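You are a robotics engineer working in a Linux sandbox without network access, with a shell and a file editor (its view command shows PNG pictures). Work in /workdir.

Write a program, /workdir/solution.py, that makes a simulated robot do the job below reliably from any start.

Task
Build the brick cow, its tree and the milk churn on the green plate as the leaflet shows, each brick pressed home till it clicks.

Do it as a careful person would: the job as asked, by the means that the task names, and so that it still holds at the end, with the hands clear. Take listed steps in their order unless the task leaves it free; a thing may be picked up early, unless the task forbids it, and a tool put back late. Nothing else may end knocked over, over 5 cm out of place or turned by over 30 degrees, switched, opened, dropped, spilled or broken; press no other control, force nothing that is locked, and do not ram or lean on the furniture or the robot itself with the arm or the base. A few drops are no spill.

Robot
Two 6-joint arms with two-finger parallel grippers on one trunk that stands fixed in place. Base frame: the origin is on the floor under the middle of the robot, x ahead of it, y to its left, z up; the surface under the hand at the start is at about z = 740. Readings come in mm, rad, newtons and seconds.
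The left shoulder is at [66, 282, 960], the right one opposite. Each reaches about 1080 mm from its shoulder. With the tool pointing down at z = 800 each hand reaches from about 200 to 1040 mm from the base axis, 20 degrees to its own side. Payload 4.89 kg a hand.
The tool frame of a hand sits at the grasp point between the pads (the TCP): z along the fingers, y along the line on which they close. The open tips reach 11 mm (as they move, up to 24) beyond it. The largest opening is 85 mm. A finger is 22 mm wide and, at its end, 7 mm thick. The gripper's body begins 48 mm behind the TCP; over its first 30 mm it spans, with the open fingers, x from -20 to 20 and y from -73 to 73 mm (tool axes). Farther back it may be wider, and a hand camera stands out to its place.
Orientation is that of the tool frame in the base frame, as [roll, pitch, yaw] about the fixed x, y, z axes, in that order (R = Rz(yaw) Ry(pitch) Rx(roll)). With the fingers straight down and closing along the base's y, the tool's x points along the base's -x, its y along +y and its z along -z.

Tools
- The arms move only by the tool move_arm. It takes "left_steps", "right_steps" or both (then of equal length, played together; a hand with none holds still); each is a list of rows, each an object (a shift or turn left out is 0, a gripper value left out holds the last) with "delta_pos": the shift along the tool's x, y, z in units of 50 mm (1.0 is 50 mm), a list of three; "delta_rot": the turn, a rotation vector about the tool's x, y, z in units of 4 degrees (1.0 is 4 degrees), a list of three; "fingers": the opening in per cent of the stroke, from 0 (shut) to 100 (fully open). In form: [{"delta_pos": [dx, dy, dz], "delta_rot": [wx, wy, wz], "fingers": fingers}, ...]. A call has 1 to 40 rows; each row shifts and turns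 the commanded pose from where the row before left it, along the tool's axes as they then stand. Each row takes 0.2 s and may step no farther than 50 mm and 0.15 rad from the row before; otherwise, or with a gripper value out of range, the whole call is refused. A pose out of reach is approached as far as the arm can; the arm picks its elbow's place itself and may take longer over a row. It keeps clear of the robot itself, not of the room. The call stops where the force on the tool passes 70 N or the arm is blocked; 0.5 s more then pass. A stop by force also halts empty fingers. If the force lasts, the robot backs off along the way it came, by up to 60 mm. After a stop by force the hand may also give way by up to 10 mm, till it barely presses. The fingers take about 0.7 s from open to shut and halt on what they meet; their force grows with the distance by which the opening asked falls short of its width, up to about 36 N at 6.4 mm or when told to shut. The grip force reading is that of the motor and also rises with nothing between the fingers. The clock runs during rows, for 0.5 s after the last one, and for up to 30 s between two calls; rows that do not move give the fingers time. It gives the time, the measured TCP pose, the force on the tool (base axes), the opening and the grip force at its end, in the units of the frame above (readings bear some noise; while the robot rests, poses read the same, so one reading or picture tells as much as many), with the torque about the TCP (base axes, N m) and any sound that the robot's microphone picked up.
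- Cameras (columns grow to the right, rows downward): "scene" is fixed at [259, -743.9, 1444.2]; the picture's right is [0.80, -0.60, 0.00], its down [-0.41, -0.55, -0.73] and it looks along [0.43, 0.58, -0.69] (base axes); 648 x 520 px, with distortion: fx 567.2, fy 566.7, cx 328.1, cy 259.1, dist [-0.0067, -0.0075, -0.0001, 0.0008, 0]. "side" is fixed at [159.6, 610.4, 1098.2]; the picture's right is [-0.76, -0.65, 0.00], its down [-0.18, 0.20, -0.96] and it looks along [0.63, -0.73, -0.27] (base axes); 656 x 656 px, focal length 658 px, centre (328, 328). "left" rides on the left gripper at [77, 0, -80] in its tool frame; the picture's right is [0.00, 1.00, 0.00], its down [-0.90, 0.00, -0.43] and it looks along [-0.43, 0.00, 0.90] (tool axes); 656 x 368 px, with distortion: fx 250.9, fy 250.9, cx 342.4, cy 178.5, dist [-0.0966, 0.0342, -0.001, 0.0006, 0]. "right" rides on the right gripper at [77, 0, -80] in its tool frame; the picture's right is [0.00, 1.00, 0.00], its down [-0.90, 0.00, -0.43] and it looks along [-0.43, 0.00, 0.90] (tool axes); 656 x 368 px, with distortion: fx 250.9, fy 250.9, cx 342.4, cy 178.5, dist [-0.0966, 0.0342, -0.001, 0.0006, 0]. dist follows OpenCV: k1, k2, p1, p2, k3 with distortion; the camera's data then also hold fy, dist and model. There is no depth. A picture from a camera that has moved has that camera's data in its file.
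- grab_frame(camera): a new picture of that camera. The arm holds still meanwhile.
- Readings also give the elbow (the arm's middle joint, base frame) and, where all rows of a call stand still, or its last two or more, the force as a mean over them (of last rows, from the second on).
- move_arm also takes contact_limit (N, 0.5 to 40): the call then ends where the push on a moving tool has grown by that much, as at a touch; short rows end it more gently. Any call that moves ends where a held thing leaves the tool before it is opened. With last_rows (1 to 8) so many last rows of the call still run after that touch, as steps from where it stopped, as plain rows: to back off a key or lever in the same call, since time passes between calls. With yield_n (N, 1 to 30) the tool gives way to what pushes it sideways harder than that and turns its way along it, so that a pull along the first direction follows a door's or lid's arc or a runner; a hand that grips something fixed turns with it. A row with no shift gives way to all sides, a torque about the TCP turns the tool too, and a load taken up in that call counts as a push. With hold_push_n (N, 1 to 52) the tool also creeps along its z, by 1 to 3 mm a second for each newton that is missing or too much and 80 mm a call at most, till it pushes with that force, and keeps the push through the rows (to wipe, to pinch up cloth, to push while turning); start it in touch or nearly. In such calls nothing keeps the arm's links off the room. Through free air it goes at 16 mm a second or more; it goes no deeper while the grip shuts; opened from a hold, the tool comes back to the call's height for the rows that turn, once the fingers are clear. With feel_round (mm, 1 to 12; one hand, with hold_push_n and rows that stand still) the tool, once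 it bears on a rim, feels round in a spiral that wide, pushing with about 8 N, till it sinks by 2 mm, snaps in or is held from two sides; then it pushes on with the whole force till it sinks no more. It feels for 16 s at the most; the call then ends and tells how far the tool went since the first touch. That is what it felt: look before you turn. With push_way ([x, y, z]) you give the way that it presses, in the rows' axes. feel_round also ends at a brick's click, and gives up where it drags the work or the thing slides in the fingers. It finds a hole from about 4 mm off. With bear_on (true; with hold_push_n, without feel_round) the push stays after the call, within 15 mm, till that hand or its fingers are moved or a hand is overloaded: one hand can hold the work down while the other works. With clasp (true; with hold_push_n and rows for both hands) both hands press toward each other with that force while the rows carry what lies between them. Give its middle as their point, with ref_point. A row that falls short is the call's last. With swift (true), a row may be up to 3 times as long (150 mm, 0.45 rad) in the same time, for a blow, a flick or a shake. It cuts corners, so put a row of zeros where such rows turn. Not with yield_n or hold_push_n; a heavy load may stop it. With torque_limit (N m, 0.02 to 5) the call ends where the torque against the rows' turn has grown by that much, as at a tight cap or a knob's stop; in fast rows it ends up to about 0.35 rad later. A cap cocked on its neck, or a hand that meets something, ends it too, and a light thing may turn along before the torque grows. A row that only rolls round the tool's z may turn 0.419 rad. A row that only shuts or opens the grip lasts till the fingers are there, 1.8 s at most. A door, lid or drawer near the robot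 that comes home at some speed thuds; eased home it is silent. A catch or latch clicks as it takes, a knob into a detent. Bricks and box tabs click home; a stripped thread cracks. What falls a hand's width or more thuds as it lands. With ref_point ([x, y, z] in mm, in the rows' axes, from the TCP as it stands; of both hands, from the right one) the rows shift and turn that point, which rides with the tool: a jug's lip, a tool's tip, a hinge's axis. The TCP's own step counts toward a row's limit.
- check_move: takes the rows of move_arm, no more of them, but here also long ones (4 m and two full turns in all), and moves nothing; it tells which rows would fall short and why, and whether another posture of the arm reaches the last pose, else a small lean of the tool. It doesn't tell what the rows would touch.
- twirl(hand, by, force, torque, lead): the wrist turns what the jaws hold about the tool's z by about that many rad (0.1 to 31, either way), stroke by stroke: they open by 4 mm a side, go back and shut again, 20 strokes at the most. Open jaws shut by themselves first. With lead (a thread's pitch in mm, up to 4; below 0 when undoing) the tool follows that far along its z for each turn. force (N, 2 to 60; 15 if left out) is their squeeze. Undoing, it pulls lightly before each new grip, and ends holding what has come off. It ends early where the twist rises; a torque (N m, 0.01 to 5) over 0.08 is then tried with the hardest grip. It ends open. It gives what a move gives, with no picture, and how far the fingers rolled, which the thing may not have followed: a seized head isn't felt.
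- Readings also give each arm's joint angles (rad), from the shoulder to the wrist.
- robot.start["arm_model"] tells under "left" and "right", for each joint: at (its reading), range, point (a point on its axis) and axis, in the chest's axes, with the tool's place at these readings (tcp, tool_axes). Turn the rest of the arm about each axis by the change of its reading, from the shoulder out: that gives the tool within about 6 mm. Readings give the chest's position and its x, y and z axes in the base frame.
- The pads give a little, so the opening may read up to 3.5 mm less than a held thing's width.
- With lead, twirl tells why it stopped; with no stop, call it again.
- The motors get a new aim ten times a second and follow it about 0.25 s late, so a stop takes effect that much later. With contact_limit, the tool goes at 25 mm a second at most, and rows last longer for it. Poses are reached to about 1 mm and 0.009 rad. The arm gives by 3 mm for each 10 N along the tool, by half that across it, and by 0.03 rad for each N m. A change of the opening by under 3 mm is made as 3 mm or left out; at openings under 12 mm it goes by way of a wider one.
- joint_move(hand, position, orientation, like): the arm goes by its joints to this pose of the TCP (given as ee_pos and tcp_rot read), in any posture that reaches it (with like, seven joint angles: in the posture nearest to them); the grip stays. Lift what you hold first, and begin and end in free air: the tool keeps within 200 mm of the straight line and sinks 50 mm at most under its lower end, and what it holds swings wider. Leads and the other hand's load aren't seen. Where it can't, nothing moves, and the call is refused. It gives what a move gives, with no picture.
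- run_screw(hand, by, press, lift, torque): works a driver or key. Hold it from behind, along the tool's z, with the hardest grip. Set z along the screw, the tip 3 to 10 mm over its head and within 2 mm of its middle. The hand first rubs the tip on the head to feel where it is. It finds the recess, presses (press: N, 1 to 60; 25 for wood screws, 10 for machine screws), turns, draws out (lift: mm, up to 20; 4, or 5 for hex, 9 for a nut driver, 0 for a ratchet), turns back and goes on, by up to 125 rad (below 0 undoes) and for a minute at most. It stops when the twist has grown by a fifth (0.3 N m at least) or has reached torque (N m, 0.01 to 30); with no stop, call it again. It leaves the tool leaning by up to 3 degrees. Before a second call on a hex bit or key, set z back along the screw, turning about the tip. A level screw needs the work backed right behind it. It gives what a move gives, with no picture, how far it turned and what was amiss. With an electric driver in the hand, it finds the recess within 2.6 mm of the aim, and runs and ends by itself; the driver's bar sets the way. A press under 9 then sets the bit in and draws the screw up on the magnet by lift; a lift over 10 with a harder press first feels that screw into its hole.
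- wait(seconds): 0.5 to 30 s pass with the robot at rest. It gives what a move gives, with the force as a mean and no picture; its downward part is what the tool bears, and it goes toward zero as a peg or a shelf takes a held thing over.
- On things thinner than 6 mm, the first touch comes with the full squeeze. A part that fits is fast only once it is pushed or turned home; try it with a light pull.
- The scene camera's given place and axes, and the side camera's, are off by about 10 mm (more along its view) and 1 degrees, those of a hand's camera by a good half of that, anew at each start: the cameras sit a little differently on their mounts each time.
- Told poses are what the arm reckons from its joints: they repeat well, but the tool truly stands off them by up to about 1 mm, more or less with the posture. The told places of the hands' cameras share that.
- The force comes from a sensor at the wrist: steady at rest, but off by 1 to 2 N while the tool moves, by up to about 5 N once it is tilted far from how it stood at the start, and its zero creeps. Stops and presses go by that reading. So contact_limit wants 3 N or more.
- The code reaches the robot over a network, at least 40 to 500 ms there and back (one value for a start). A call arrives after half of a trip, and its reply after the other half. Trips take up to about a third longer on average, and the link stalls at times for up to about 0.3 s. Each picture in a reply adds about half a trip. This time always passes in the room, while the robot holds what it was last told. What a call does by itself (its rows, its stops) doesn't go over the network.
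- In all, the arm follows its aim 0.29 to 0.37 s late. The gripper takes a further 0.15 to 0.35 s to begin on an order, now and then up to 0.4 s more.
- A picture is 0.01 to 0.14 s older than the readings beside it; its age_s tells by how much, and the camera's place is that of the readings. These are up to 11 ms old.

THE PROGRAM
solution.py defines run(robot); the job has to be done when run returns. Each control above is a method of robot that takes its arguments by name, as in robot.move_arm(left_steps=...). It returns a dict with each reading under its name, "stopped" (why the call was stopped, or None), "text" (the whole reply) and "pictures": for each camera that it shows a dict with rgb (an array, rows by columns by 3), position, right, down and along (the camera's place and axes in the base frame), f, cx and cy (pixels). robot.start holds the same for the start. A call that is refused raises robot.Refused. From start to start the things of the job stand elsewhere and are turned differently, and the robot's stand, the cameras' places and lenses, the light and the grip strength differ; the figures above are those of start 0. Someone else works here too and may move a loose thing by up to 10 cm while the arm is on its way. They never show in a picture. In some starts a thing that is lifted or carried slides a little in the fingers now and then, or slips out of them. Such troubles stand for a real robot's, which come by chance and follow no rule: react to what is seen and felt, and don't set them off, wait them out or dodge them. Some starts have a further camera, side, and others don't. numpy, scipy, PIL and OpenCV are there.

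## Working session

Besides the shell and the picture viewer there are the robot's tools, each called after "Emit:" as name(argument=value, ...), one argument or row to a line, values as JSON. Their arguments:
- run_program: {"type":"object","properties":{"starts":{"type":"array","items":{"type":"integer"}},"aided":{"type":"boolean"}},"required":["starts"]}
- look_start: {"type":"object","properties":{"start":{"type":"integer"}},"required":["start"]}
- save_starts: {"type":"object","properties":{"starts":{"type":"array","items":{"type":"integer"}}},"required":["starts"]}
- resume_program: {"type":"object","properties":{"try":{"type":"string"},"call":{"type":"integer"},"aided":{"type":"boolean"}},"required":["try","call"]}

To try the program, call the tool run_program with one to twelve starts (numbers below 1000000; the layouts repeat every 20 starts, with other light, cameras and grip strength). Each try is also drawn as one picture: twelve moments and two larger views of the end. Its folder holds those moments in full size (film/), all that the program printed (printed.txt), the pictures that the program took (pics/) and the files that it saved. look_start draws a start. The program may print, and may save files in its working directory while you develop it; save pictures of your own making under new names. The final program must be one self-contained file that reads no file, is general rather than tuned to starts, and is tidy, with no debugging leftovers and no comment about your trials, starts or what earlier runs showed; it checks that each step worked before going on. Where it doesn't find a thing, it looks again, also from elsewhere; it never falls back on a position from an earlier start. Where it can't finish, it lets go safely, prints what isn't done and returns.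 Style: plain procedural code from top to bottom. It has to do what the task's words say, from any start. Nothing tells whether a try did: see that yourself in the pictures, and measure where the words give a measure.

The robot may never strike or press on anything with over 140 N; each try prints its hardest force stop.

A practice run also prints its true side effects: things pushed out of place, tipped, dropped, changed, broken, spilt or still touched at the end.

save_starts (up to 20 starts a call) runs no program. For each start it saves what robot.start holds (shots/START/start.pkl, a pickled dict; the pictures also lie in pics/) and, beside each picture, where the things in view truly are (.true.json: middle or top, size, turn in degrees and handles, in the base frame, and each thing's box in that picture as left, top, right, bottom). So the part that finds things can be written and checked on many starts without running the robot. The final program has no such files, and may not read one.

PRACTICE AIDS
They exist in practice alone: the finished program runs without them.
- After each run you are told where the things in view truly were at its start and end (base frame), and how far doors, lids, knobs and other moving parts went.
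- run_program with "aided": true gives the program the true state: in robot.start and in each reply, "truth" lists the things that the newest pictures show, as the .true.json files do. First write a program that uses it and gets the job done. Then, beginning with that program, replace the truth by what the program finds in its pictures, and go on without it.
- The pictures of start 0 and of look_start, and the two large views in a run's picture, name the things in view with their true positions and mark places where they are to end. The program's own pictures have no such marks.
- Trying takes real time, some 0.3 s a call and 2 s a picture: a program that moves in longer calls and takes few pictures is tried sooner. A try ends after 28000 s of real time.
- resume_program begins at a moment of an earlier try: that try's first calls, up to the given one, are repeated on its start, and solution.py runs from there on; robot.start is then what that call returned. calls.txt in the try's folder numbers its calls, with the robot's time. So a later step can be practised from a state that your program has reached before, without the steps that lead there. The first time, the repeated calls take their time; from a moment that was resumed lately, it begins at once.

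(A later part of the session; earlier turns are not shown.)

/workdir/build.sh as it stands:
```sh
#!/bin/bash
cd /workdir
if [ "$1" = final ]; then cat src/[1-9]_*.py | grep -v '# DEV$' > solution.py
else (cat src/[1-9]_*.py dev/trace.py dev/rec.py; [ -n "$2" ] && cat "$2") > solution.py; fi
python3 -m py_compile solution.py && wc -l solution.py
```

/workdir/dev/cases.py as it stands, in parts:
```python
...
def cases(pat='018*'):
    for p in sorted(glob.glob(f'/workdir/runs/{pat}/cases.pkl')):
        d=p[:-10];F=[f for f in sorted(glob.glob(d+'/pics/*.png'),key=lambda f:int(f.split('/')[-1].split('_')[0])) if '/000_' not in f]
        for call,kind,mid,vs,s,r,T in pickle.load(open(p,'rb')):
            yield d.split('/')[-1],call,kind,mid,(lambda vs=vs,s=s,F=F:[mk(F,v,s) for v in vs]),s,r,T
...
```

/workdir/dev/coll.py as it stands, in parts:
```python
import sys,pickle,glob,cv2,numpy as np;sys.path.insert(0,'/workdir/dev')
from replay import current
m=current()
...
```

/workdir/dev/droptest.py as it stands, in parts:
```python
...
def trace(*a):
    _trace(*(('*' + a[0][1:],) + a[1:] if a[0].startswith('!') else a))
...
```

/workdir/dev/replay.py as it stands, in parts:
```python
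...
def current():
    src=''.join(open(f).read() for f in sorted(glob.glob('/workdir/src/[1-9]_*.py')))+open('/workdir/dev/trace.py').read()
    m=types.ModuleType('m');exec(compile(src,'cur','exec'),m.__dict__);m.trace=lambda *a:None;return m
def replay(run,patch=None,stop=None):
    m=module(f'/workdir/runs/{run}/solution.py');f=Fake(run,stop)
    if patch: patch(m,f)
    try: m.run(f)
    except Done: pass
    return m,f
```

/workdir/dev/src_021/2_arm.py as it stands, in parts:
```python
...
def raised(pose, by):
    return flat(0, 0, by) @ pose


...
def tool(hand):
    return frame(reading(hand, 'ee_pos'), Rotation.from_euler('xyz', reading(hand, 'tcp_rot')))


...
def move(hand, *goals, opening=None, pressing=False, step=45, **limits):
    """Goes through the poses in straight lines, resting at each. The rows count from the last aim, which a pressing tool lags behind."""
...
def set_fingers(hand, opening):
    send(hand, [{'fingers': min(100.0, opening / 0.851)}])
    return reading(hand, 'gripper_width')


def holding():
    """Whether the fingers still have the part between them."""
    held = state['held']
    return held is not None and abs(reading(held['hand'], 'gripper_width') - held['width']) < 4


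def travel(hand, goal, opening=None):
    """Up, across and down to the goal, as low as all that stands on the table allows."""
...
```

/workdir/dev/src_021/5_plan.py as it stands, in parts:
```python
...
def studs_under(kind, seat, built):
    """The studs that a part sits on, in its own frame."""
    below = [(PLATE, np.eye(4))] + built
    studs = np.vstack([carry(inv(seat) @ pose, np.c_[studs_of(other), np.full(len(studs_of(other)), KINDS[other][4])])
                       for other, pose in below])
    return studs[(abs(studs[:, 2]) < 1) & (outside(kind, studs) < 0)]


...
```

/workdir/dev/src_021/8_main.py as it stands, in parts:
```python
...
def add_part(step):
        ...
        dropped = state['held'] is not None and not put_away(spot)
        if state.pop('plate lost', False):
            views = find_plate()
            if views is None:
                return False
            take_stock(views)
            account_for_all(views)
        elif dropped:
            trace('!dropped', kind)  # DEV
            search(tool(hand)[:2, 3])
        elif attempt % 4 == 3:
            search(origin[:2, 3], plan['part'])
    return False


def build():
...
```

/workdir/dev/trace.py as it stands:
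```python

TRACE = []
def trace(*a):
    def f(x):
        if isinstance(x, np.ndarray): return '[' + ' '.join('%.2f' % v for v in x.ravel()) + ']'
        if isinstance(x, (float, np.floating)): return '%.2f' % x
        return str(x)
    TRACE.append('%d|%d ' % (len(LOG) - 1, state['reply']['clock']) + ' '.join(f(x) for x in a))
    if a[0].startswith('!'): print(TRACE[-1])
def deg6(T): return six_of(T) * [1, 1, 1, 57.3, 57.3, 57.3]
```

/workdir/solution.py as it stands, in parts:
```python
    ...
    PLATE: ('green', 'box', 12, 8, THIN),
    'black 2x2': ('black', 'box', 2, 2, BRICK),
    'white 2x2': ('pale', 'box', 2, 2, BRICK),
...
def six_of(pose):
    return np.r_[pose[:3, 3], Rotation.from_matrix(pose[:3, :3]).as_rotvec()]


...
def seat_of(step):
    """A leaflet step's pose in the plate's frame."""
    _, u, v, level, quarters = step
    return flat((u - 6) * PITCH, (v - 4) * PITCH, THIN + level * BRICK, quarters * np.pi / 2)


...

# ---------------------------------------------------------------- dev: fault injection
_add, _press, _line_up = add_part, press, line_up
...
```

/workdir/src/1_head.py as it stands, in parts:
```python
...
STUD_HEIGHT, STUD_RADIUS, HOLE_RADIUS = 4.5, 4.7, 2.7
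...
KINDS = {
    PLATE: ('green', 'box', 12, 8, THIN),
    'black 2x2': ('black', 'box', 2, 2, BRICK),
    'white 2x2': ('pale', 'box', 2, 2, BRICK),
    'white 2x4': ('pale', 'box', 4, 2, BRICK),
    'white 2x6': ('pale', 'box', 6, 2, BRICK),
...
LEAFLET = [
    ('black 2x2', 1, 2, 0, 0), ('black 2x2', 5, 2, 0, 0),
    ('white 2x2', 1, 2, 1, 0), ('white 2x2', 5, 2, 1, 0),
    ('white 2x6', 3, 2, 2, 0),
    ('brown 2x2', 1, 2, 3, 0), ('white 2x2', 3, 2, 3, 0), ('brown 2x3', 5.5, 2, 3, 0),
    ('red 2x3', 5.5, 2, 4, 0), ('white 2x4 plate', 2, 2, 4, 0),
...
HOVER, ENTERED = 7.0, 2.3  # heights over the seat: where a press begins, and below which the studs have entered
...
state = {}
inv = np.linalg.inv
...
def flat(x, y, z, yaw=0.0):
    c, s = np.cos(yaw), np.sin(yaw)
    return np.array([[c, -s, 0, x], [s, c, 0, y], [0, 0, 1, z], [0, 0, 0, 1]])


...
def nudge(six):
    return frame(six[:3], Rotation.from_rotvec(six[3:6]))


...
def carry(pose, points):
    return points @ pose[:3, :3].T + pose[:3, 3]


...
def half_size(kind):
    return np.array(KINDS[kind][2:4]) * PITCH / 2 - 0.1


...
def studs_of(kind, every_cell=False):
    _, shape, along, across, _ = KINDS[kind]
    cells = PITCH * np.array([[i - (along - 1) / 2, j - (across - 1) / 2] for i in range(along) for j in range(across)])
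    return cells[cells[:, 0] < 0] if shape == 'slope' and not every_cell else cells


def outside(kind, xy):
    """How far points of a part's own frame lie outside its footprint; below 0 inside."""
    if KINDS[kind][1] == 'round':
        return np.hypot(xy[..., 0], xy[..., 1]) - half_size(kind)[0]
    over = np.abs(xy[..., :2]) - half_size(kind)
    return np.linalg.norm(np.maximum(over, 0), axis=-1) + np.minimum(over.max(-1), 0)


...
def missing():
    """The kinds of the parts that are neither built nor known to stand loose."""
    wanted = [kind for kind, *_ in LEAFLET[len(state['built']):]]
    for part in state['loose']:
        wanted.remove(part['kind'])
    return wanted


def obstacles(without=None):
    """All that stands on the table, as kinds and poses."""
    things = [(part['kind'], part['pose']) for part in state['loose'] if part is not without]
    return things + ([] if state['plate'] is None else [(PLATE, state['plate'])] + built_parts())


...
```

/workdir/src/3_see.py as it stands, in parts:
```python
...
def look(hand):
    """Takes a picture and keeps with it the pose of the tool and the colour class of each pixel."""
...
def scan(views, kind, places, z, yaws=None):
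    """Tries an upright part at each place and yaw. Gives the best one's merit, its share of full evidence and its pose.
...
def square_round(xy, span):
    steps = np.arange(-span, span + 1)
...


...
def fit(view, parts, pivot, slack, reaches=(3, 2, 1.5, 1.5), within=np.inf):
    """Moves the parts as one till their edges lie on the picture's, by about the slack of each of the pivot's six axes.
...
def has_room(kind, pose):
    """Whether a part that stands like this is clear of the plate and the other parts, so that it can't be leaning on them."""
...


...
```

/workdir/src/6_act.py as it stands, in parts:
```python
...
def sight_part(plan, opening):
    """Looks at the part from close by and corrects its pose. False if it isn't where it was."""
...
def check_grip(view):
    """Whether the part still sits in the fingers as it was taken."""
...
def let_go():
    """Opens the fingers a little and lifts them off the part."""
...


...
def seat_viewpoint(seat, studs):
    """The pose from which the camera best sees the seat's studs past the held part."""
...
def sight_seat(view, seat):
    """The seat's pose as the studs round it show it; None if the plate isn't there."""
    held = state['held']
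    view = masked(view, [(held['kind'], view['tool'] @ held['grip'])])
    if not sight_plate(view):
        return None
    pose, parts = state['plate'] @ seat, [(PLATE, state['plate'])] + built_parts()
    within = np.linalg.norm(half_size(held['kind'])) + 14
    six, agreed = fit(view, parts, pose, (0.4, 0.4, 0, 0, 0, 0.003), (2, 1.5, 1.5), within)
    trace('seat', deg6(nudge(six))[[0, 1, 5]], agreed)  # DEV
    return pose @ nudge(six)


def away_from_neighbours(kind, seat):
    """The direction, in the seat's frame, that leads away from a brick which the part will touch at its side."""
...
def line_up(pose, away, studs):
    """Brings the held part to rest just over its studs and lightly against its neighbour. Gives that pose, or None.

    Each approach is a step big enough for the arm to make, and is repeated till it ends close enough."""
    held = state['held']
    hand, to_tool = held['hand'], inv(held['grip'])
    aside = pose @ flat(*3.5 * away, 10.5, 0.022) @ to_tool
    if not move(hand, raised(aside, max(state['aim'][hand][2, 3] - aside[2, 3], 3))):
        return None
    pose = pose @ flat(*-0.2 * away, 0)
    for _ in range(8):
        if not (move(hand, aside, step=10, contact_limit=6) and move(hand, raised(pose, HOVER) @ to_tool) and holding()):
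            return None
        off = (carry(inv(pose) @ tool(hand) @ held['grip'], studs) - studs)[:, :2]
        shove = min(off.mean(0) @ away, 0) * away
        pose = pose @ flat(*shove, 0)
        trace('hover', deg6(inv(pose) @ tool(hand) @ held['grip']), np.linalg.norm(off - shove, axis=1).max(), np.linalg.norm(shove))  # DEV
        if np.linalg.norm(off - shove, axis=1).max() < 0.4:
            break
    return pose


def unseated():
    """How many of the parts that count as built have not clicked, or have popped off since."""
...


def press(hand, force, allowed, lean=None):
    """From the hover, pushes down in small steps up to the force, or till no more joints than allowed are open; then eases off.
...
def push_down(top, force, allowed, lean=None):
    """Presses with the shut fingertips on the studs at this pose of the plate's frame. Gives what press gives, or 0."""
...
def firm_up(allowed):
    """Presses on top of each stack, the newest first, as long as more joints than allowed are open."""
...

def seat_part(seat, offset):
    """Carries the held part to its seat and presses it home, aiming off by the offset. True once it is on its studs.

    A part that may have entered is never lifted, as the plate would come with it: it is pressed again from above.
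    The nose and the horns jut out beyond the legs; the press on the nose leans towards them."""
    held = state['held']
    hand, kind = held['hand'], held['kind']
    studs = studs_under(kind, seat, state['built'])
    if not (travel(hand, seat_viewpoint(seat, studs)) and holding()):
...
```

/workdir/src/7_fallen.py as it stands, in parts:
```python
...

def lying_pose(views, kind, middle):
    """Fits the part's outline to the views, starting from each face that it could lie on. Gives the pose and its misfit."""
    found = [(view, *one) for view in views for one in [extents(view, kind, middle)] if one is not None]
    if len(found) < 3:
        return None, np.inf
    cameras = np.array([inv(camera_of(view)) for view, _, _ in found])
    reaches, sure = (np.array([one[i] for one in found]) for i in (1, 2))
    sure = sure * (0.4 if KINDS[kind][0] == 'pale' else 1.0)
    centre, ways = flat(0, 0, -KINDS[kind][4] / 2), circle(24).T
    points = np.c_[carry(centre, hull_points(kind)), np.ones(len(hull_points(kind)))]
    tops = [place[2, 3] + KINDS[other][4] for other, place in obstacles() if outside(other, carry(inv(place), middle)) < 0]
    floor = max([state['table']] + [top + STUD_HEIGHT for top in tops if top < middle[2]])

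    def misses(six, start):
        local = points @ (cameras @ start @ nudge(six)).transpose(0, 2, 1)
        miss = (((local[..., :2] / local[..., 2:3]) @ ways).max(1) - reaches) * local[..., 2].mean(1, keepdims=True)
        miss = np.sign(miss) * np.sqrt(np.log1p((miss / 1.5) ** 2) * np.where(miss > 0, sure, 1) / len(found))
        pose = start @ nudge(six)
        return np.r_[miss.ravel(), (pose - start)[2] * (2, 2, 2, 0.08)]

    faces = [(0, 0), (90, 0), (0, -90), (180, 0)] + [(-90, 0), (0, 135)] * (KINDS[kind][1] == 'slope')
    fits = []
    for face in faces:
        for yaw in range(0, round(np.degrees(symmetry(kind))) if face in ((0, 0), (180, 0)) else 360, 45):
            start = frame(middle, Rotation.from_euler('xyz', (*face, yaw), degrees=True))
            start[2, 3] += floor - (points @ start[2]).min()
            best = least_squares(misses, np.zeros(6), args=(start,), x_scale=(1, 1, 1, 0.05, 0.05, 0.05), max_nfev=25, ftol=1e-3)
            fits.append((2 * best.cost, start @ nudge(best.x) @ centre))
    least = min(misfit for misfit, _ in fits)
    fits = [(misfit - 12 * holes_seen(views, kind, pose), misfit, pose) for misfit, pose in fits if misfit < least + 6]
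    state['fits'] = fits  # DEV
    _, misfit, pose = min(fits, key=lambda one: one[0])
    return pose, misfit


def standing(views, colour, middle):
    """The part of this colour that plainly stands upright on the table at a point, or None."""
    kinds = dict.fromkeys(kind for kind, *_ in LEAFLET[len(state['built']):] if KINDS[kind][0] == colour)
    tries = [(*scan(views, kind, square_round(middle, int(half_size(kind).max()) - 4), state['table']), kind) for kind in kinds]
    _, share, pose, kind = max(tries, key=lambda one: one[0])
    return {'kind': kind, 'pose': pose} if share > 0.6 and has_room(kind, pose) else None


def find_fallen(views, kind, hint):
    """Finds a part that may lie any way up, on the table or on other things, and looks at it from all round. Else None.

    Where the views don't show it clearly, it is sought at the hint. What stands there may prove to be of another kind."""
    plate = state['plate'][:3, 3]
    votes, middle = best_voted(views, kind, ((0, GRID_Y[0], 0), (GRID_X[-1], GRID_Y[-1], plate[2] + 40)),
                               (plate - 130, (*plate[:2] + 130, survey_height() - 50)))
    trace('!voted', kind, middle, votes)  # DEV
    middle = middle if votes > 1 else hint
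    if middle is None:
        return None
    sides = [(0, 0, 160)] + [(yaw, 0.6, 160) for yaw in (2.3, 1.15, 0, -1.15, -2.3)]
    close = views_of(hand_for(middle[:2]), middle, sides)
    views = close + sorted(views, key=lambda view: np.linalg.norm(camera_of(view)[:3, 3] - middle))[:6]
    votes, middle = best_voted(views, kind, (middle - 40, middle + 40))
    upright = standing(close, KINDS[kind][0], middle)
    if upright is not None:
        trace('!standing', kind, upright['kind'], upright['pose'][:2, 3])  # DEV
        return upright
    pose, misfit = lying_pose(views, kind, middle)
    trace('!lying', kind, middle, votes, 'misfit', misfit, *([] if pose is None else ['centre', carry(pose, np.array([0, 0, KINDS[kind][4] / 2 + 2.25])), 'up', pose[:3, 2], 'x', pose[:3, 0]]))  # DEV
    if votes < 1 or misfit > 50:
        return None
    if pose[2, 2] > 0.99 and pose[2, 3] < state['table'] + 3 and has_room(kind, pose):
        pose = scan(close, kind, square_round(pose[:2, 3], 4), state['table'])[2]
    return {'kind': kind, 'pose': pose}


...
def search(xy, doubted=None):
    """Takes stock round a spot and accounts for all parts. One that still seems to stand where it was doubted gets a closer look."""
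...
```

```bash
cd /workdir && cp -r src dev/src_023 && python3 - <<'E'
import re
p='src/6_act.py'; s=open(p).read()
a=s.index('def seat_part(seat, offset):')
s=s[:a]+'''def lean_for(kind, seat):
    """None, or the slant of the push on a part that juts out beyond the legs: the nose's leans towards them, a horn's is straight."""
    if KINDS[kind][1] == 'slope' or len(studs_of(kind)) == 1:
        return -0.2 * (state['plate'] @ seat)[:2, :2] @ away_from_neighbours(kind, seat)
    return None


def push_home(kind, seat, heard):
    """Presses a part that stands free on its seat from above, unless it has clicked since these sounds. True once it is home."""
    studs, lean = studs_under(kind, seat, state['built']), lean_for(kind, seat)
    before = len(state['built']) - heard['click'] + heard['pop']
    state['built'].append((kind, seat))
    top = seat @ flat(*np.minimum(studs.mean(0)[:2], studs_of(kind).max(0)), KINDS[kind][4] + STUD_HEIGHT)
    for attempt, times in enumerate((1.4, 1.9, 1.9)):
        if attempt == 2 or (lean is not None and state['heard']['pop'] > heard['pop']):
            firm_up(before)
        if unseated() <= before:
            return True
        trace('!no click', kind)  # DEV
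        height = push_down(top, times * (6 + 2.8 * len(studs)), before, lean)
        if abs(height) > (ENTERED if attempt else 3):
            break
    if unseated() <= before or abs(height) < ENTERED:
        return True
    trace('!no click from above', kind)  # DEV
    state['misses'] += 1
    state['built'].pop()
    state['loose'].append({'kind': kind, 'pose': raised(state['plate'] @ seat, STUD_HEIGHT)})
    return False


def seat_part(seat, offset):
    """Carries the held part to its seat and presses it home, aiming off by the offset. True once it is on its studs.

    A part that may have entered is never lifted, as the plate would come with it: it is pressed again from above."""
    held = state['held']
    hand, kind = held['hand'], held['kind']
    studs = studs_under(kind, seat, state['built'])
    if not (travel(hand, seat_viewpoint(seat, studs)) and holding()):
        return False
    view = look(hand)
    pose = sight_seat(view, seat) if check_grip(view) else None
    if pose is None or not line_up(pose @ flat(*held['pinch'][:2, :2] @ offset, 0), away_from_neighbours(kind, seat), studs):
        return False
    heard = dict(state['heard'])
    height = press(hand, 6 + 2.8 * len(studs), unseated() - 1, lean_for(kind, seat))
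    if state['heard'] == heard and len(studs) == 1 and height > ENTERED:
        trace('!no click', kind)  # DEV
        state['misses'] += 1
        return False
    let_go()
    return push_home(kind, seat, heard)


def has_landed(plan):
    """Whether the part that has just slipped out stands square on its seat. If it stands askew there, it counts as loose."""
    kind, seat = plan['part']['kind'], state['plate'] @ plan['seat']
    part = {'kind': kind, 'pose': raised(seat, 3.5)}
    if np.hypot(*(tool(plan['hand']) - seat)[:2, 3]) > 50 or not sight_part({**plan, 'part': part}, plan['grasp']['width'] + 14):
        return False
    studs = studs_under(kind, plan['seat'], state['built'])
    trace('!landed', deg6(inv(seat) @ part['pose']))  # DEV
    if np.linalg.norm((carry(inv(seat) @ part['pose'], studs) - studs)[:, :2], axis=1).max() < 2.5:
        return True
    state['loose'].append(part)
    return False
'''
s=s.replace('''against its neighbour. Gives that pose, or None.
''','''against its neighbour. False if it can't.
''')
s=s.replace('''    if not move(hand, raised(aside, max(state['aim'][hand][2, 3] - aside[2, 3], 3))):
        return None''','''    if not move(hand, raised(aside, max(state['aim'][hand][2, 3] - aside[2, 3], 3))):
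        return False''')
s=s.replace('''@ to_tool) and holding()):
            return None''','''@ to_tool) and holding()):
            return False''')
s=s.replace('''.max() < 0.4:
            break
    return pose
''','''.max() < 0.4:
            break
    return True
''')
s=s.replace('''    six, agreed = fit(view, parts, pose, (0.4, 0.4, 0, 0, 0, 0.003), (2, 1.5, 1.5), within)
    trace('seat', deg6(nudge(six))[[0, 1, 5]], agreed)  # DEV
''','''    six = fit(view, parts, pose, (0.4, 0.4, 0, 0, 0, 0.003), (2, 1.5, 1.5), within)[0]
    trace('seat', deg6(nudge(six))[[0, 1, 5]])  # DEV
''')
open(p,'w').write(s)

p='src/7_fallen.py'; s=open(p).read()
s=s.replace('''def lying_pose(views, kind, middle):''','''def floor_under(point):
    """The height of the highest studs under a point, or else of the table."""
    tops = [place[2, 3] + KINDS[kind][4] for kind, place in obstacles() if outside(kind, carry(inv(place), point)) < 0]
    return max([state['table']] + [top + STUD_HEIGHT for top in tops if top < point[2]])


def lying_pose(views, kind, middle):''')
s=s.replace('''    tops = [place[2, 3] + KINDS[other][4] for other, place in obstacles() if outside(other, carry(inv(place), middle)) < 0]
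    floor = max([state['table']] + [top + STUD_HEIGHT for top in tops if top < middle[2]])

''','''
''')
s=s.replace("start[2, 3] += floor - (points","start[2, 3] += floor_under(middle) - (points")
a=s.index('def standing('); b=s.index('def find_fallen')
s=s[:a]+'''def standing(views, colour, middle):
    """The part of this colour that plainly stands upright at a point, on the table or on studs, or None."""
    kinds = dict.fromkeys(kind for kind, *_ in LEAFLET[len(state['built']):] if KINDS[kind][0] == colour)
    floor = floor_under(middle)
    on_table = floor == state['table']
    tries = [(*scan(views, kind, square_round(middle, int(half_size(kind).max()) - 4), z), kind)
             for kind in kinds for z in ([floor] if on_table else [floor, floor - 2, floor - 4])]
    _, share, pose, kind = max(tries, key=lambda one: one[0])
    return {'kind': kind, 'pose': pose} if share > 0.6 and (not on_table or has_room(kind, pose)) else None


'''+s[b:]
open(p,'w').write(s)

p='src/8_main.py'; s=open(p).read()
s=s.replace('''            trace('!dropped', kind)  # DEV
            search(tool(hand)[:2, 3])
''','''            trace('!dropped', kind)  # DEV
            xy = tool(hand)[:2, 3]
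            if 'seat' in plan and has_landed(plan) and push_home(kind, plan['seat'], dict(state['heard'])):
                return True
            if missing():
                search(xy)
''')
open(p,'w').write(s)
E
./build.sh dev && cat dev/coll.py | head -20
cat > /tmp/stand2.py <<'E'
import sys,time;sys.path.insert(0,'/workdir/dev')
from cases import *
from multiprocessing import Pool
C=list(cases('01[89]*'))
def one(i):
    run,call,kind,mid,mkv,s,r,T=C[i]
    views=mkv()[:-6]
    if not views: return (0,'none')
    floor=m.floor_under(mid)
    if floor==m.state['table']: return (0,'table')
    col=m.KINDS[kind][0]
    tries=[(*m.scan(views,k,m.square_round(mid,int(m.half_size(k).max())-4),z),k) for k in dict.fromkeys(k for k,*_ in m.LEAFLET[len(m.state['built']):]) if m.KINDS[k][0]==col for z in (floor,floor-2,floor-4)]
    merit,share,pose,k=max(tries,key=lambda o:o[0])
    return share,'%.2f %s:%d %s -> %s floor %.1f dz %d c %s'%(share,run[2:].replace('start',''),call,kind,k,floor,pose[2,3]-floor,np.round(m.carry(pose,np.array([0,0,m.KINDS[k][4]/2+2.25]))))+(' T %s tilt %d %s'%(T['name'][-22:],T['tilt'],T['centre']) if T and np.linalg.norm(mid-T['centre'])<40 else '')
with Pool(2) as P:
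    for o in sorted(P.map(one,range(len(C))),reverse=True):
        if o[0]: print(o[1])
E
python3 /tmp/stand2.py
```

```text
1757 solution.py
import sys,pickle,glob,cv2,numpy as np;sys.path.insert(0,'/workdir/dev')
from replay import current
m=current()
def items(pat='*'):
    for p in sorted(glob.glob(f'/workdir/runs/{pat}/coll.pkl')):
        F,out=pickle.load(open(p,'rb'))
        for name,i,v,s,a,r in out:
            yield p.split('/')[-2],name,i,(lambda v=v,s=s,F=F:mk(F,v,s)),s,a,r
def mk(F,v,s):
    m.state.update(s);m.state['rays']={} if m.state.get('F') is not F else m.state['rays'];m.state['F']=F;m.state.setdefault('search area',np.ones((460,850)))
    rgb=cv2.imread(F[v['k']])[...,::-1].astype(np.float32)
    tint=m.tint_of(rgb)-s['wood'][v['hand']]
    mis=[(((tint-np.float32(a))/np.float32(b))**2).sum(-1)+2*np.log(np.prod(b)) for a,b in m.TINTS.values()]
    return m.masked({**v,'rgb':rgb,'image':cv2.GaussianBlur(16*np.sqrt(rgb+4),(0,0),0.6),'colour':np.uint8(np.argmin(mis,0))})
0.83 9_14:354 white 2x4 -> white 2x4 floor 846.2 dz -4 c [551. -62. 854.] T hite two-by-four brick tilt 2 [551.0, -63.0, 855.0]
0.81 9_9:735 yellow round -> yellow round floor 865.9 dz 0 c [616.   9. 878.] T yellow round brick tilt 0 [616.0, 9.0, 878.0]
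0.78 8_8:590 pink slope -> pink slope floor 826.6 dz 0 c [673. -93. 838.] T own two-by-three brick tilt 0 [675.0, -93.0, 816.0]
0.69 9_6:580 yellow round -> yellow round floor 750.7 dz 0 c [ 587. -214.  763.] T yellow round brick tilt 0 [587.0, -214.0, 762.0]
0.68 8_10:359 brown round -> brown round floor 750.7 dz 0 c [ 707. -254.  763.]
0.66 8_10:423 brown round -> brown round floor 750.7 dz -2 c [ 707. -255.  761.]
0.66 9_4:668 brown round -> brown round floor 751.2 dz 0 c [ 505. -210.  763.]
0.65 9_13:493 brown round -> brown round floor 750.4 dz 0 c [ 710. -179.  762.] T black two-by-two brick tilt 0 [743.0, -189.0, 758.0]
0.65 8_10:295 brown round -> brown round floor 750.7 dz 0 c [ 707. -255.  763.]
0.61 8_3:506 pink slope -> pink slope floor 750.0 dz 0 c [ 786. -143.  762.] T wo-by-two sloped brick tilt 0 [786.0, -142.0, 762.0]
0.61 8_12:471 brown round -> brown round floor 750.2 dz -4 c [ 537. -210.  758.]
0.61 8_3:602 pink slope -> pink slope floor 750.0 dz 0 c [ 786. -143.  762.] T wo-by-two sloped brick tilt 0 [786.0, -142.0, 762.0]
0.59 9_11:664 lime 4x4 plate -> lime 2x2 floor 827.4 dz 0 c [593. -90. 839.] T red two-by-three brick tilt 0 [619.0, -81.0, 835.0]
0.57 8_3:554 pink slope -> pink slope floor 750.0 dz 0 c [ 785. -142.  762.] T wo-by-two sloped brick tilt 0 [786.0, -142.0, 762.0]
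0.57 8_3:578 pink slope -> pink slope floor 750.0 dz 0 c [ 785. -143.  762.] T wo-by-two sloped brick tilt 0 [786.0, -142.0, 762.0]
0.56 8_3:650 pink slope -> pink slope floor 750.0 dz 0 c [ 785. -142.  762.] T wo-by-two sloped brick tilt 0 [786.0, -142.0, 762.0]
0.56 8_3:674 pink slope -> pink slope floor 750.0 dz 0 c [ 786. -143.  762.] T wo-by-two sloped brick tilt 0 [786.0, -142.0, 762.0]
0.56 8_3:530 pink slope -> pink slope floor 750.0 dz 0 c [ 785. -142.  762.] T wo-by-two sloped brick tilt 0 [786.0, -142.0, 762.0]
0.56 8_3:626 pink slope -> pink slope floor 750.0 dz 0 c [ 785. -143.  762.] T wo-by-two sloped brick tilt 0 [786.0, -142.0, 762.0]
0.55 9_5:614 yellow round -> yellow round floor 750.3 dz 0 c [858. -97. 762.] T yellow round brick tilt 0 [858.0, -96.0, 762.0]
0.52 9_5:550 yellow round -> yellow round floor 750.3 dz 0 c [858. -97. 762.] T yellow round brick tilt 0 [858.0, -96.0, 762.0]
0.45 9_6:431 lime 2x2 -> lime 2x2 floor 750.7 dz -2 c [ 535. -147.  761.]
0.44 9_9:627 grey round -> grey round floor 750.8 dz -2 c [645. -58. 761.]
0.43 9_1:372 brown 2x2 -> brown 2x2 floor 750.5 dz 0 c [ 722. -236.  762.] T brown two-by-two brick tilt 180 [723.0, -236.0, 762.0]
0.31 9_6:363 lime 4x4 plate -> lime 2x2 floor 750.7 dz -2 c [ 527. -138.  761.]
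0.30 8_2:465 pink slope -> pink slope floor 750.9 dz 0 c [ 803. -289.  763.] T wo-by-two sloped brick tilt 142 [805.0, -287.0, 756.0]
0.27 9_1:521 yellow round -> yellow round floor 750.5 dz 0 c [ 839. -190.  762.] T yellow round brick tilt 157 [842.0, -192.0, 761.0]
0.18 9_5:348 brown round -> brown round floor 750.3 dz 0 c [ 828. -157.  762.]
0.14 9_9:535 brown round -> brown round floor 750.8 dz 0 c [606. -78. 763.]
0.10 8_3:436 yellow round -> yellow round floor 827.0 dz 0 c [ 731. -103.  839.] T yellow round brick tilt 90 [727.0, -99.0, 835.0]
0.07 9_1:494 yellow round -> yellow round floor 750.5 dz 0 c [ 841. -192.  762.] T yellow round brick tilt 157 [842.0, -192.0, 761.0]
0.06 9_1:597 yellow round -> yellow round floor 750.5 dz 0 c [ 841. -191.  762.] T yellow round brick tilt 157 [842.0, -192.0, 761.0]
0.02 9_13:253 grey round -> white 2x2 floor 750.4 dz -2 c [ 800. -222.  760.] T white two-by-two brick tilt 0 [807.0, -196.0, 777.0]
0.01 9_4:389 yellow round -> yellow round floor 751.2 dz -4 c [589. -64. 759.] T yellow round brick tilt 99 [587.0, -69.0, 757.0]
```

```bash
cd /workdir && cat > /tmp/np.py <<'E'
import sys;sys.path.insert(0,'/workdir/dev')
from replay import *
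import copy
cur=current()
def patch(m,f):
    src=open('/workdir/runs/023_start71/solution.py').read()
    exec(src[src.index('# ---------------------------------------------------------------- dev: fault'):],m.__dict__)
    old=m.standing
    def standing(views,colour,middle):
        cur.state.update(m.state)
        floor=cur.floor_under(middle)
        for z in (floor,floor-2,floor-4):
            r=cur.scan(views,'black 2x2',cur.square_round(middle,11),z);print(f.i,z,r[:2],cur.six_of(cur.inv(m.state['plate']@cur.seat_of(cur.LEAFLET[1]))@r[2]))
        return old(views,colour,middle)
    m.standing=standing
m,f=replay('023_start71',patch,stop=188)
E
python3 /tmp/np.py 2>&1 | tail -30
```

```text
186 750.3758371713968 (np.float32(3.7739089), np.float32(0.5846705)) [ 6.78708509e-01 -9.67807644e-01  4.54168942e+00 -1.58892181e-03
  5.94522767e-04 -1.59131231e+00]
186 748.3758371713968 (np.float32(3.0670867), np.float32(0.5270824)) [ 6.75923494e-01 -9.69041679e-01  2.54169174e+00 -1.58892181e-03
  5.94522767e-04 -1.59131231e+00]
186 746.3758371713968 (np.float32(1.4557669), np.float32(0.36312938)) [ 4.32643001e-01 -1.94092552e+00  5.42627862e-01 -1.58892181e-03
  5.94522767e-04 -1.59131231e+00]
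```

```bash
cd /workdir && python3 - <<'E'
p='src/7_fallen.py'; s=open(p).read()
a=s.index('def standing('); b=s.index('def find_fallen')
s=s[:a]+'''def standing(views, kind, middle):
    """The part that plainly stands upright at a point, or None. On the bare table it may be another one of that colour."""
    floor = floor_under(middle)
    if floor > state['table']:
        tries, least = [(kind, floor - sunk) for sunk in (0, 2, 4)], 0.5
    else:
        tries, least = {(other, floor) for other, *_ in LEAFLET[len(state['built']):] if KINDS[other][0] == KINDS[kind][0]}, 0.6
    _, share, pose, kind = max(((*scan(views, other, square_round(middle, int(half_size(other).max()) - 4), z), other)
                                for other, z in tries), key=lambda one: one[0])
    return {'kind': kind, 'pose': pose} if share > least and (floor > state['table'] or has_room(kind, pose)) else None


'''+s[b:]
s=s.replace("upright = standing(close, KINDS[kind][0], middle)","upright = standing(close, kind, middle)")
open(p,'w').write(s)
E
cat > dev/seatdrop.py <<'E'

# ---------------------------------------------------------------- dev: drops over the seat
_line_up, _add = line_up, add_part
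RNG = np.random.default_rng(0)
FAULT = {}
def add_part(step):
    global RNG
    if len(state['built']) == 0:
        RNG = np.random.default_rng(int(state['plate'][0, 3] * 100) + 1)
        FAULT.update(drop=set(RNG.choice(20, 7, replace=False)))
    return _add(step)
def line_up(pose, away, studs):
    n = len(state['built'])
    if n not in FAULT['drop']:
        return _line_up(pose, away, studs)
    FAULT['drop'].discard(n)
    held = state['held']; hand, to_tool = held['hand'], inv(held['grip'])
    h = RNG.choice([7, 10.5, 20, 35]); sh = RNG.choice([0, 0, 0, 16]) if n in (0, 1, 15, 16) else 0
    at = pose @ flat(*3.5 * away * (h > 8) + (0, sh), h, 0.022 * (h > 8)) @ to_tool
    move(hand, raised(at, max(state['aim'][hand][2, 3] - at[2, 3], 3))); move(hand, at, step=10)
    trace('!FAULT drop from', h, 'shift', sh, held['kind'])
    set_fingers(hand, held['width'] + 8); move(hand, raised(at, 30)); set_fingers(hand, 0)
    return False
E
./build.sh dev dev/seatdrop.py
```

```text
1781 solution.py
```

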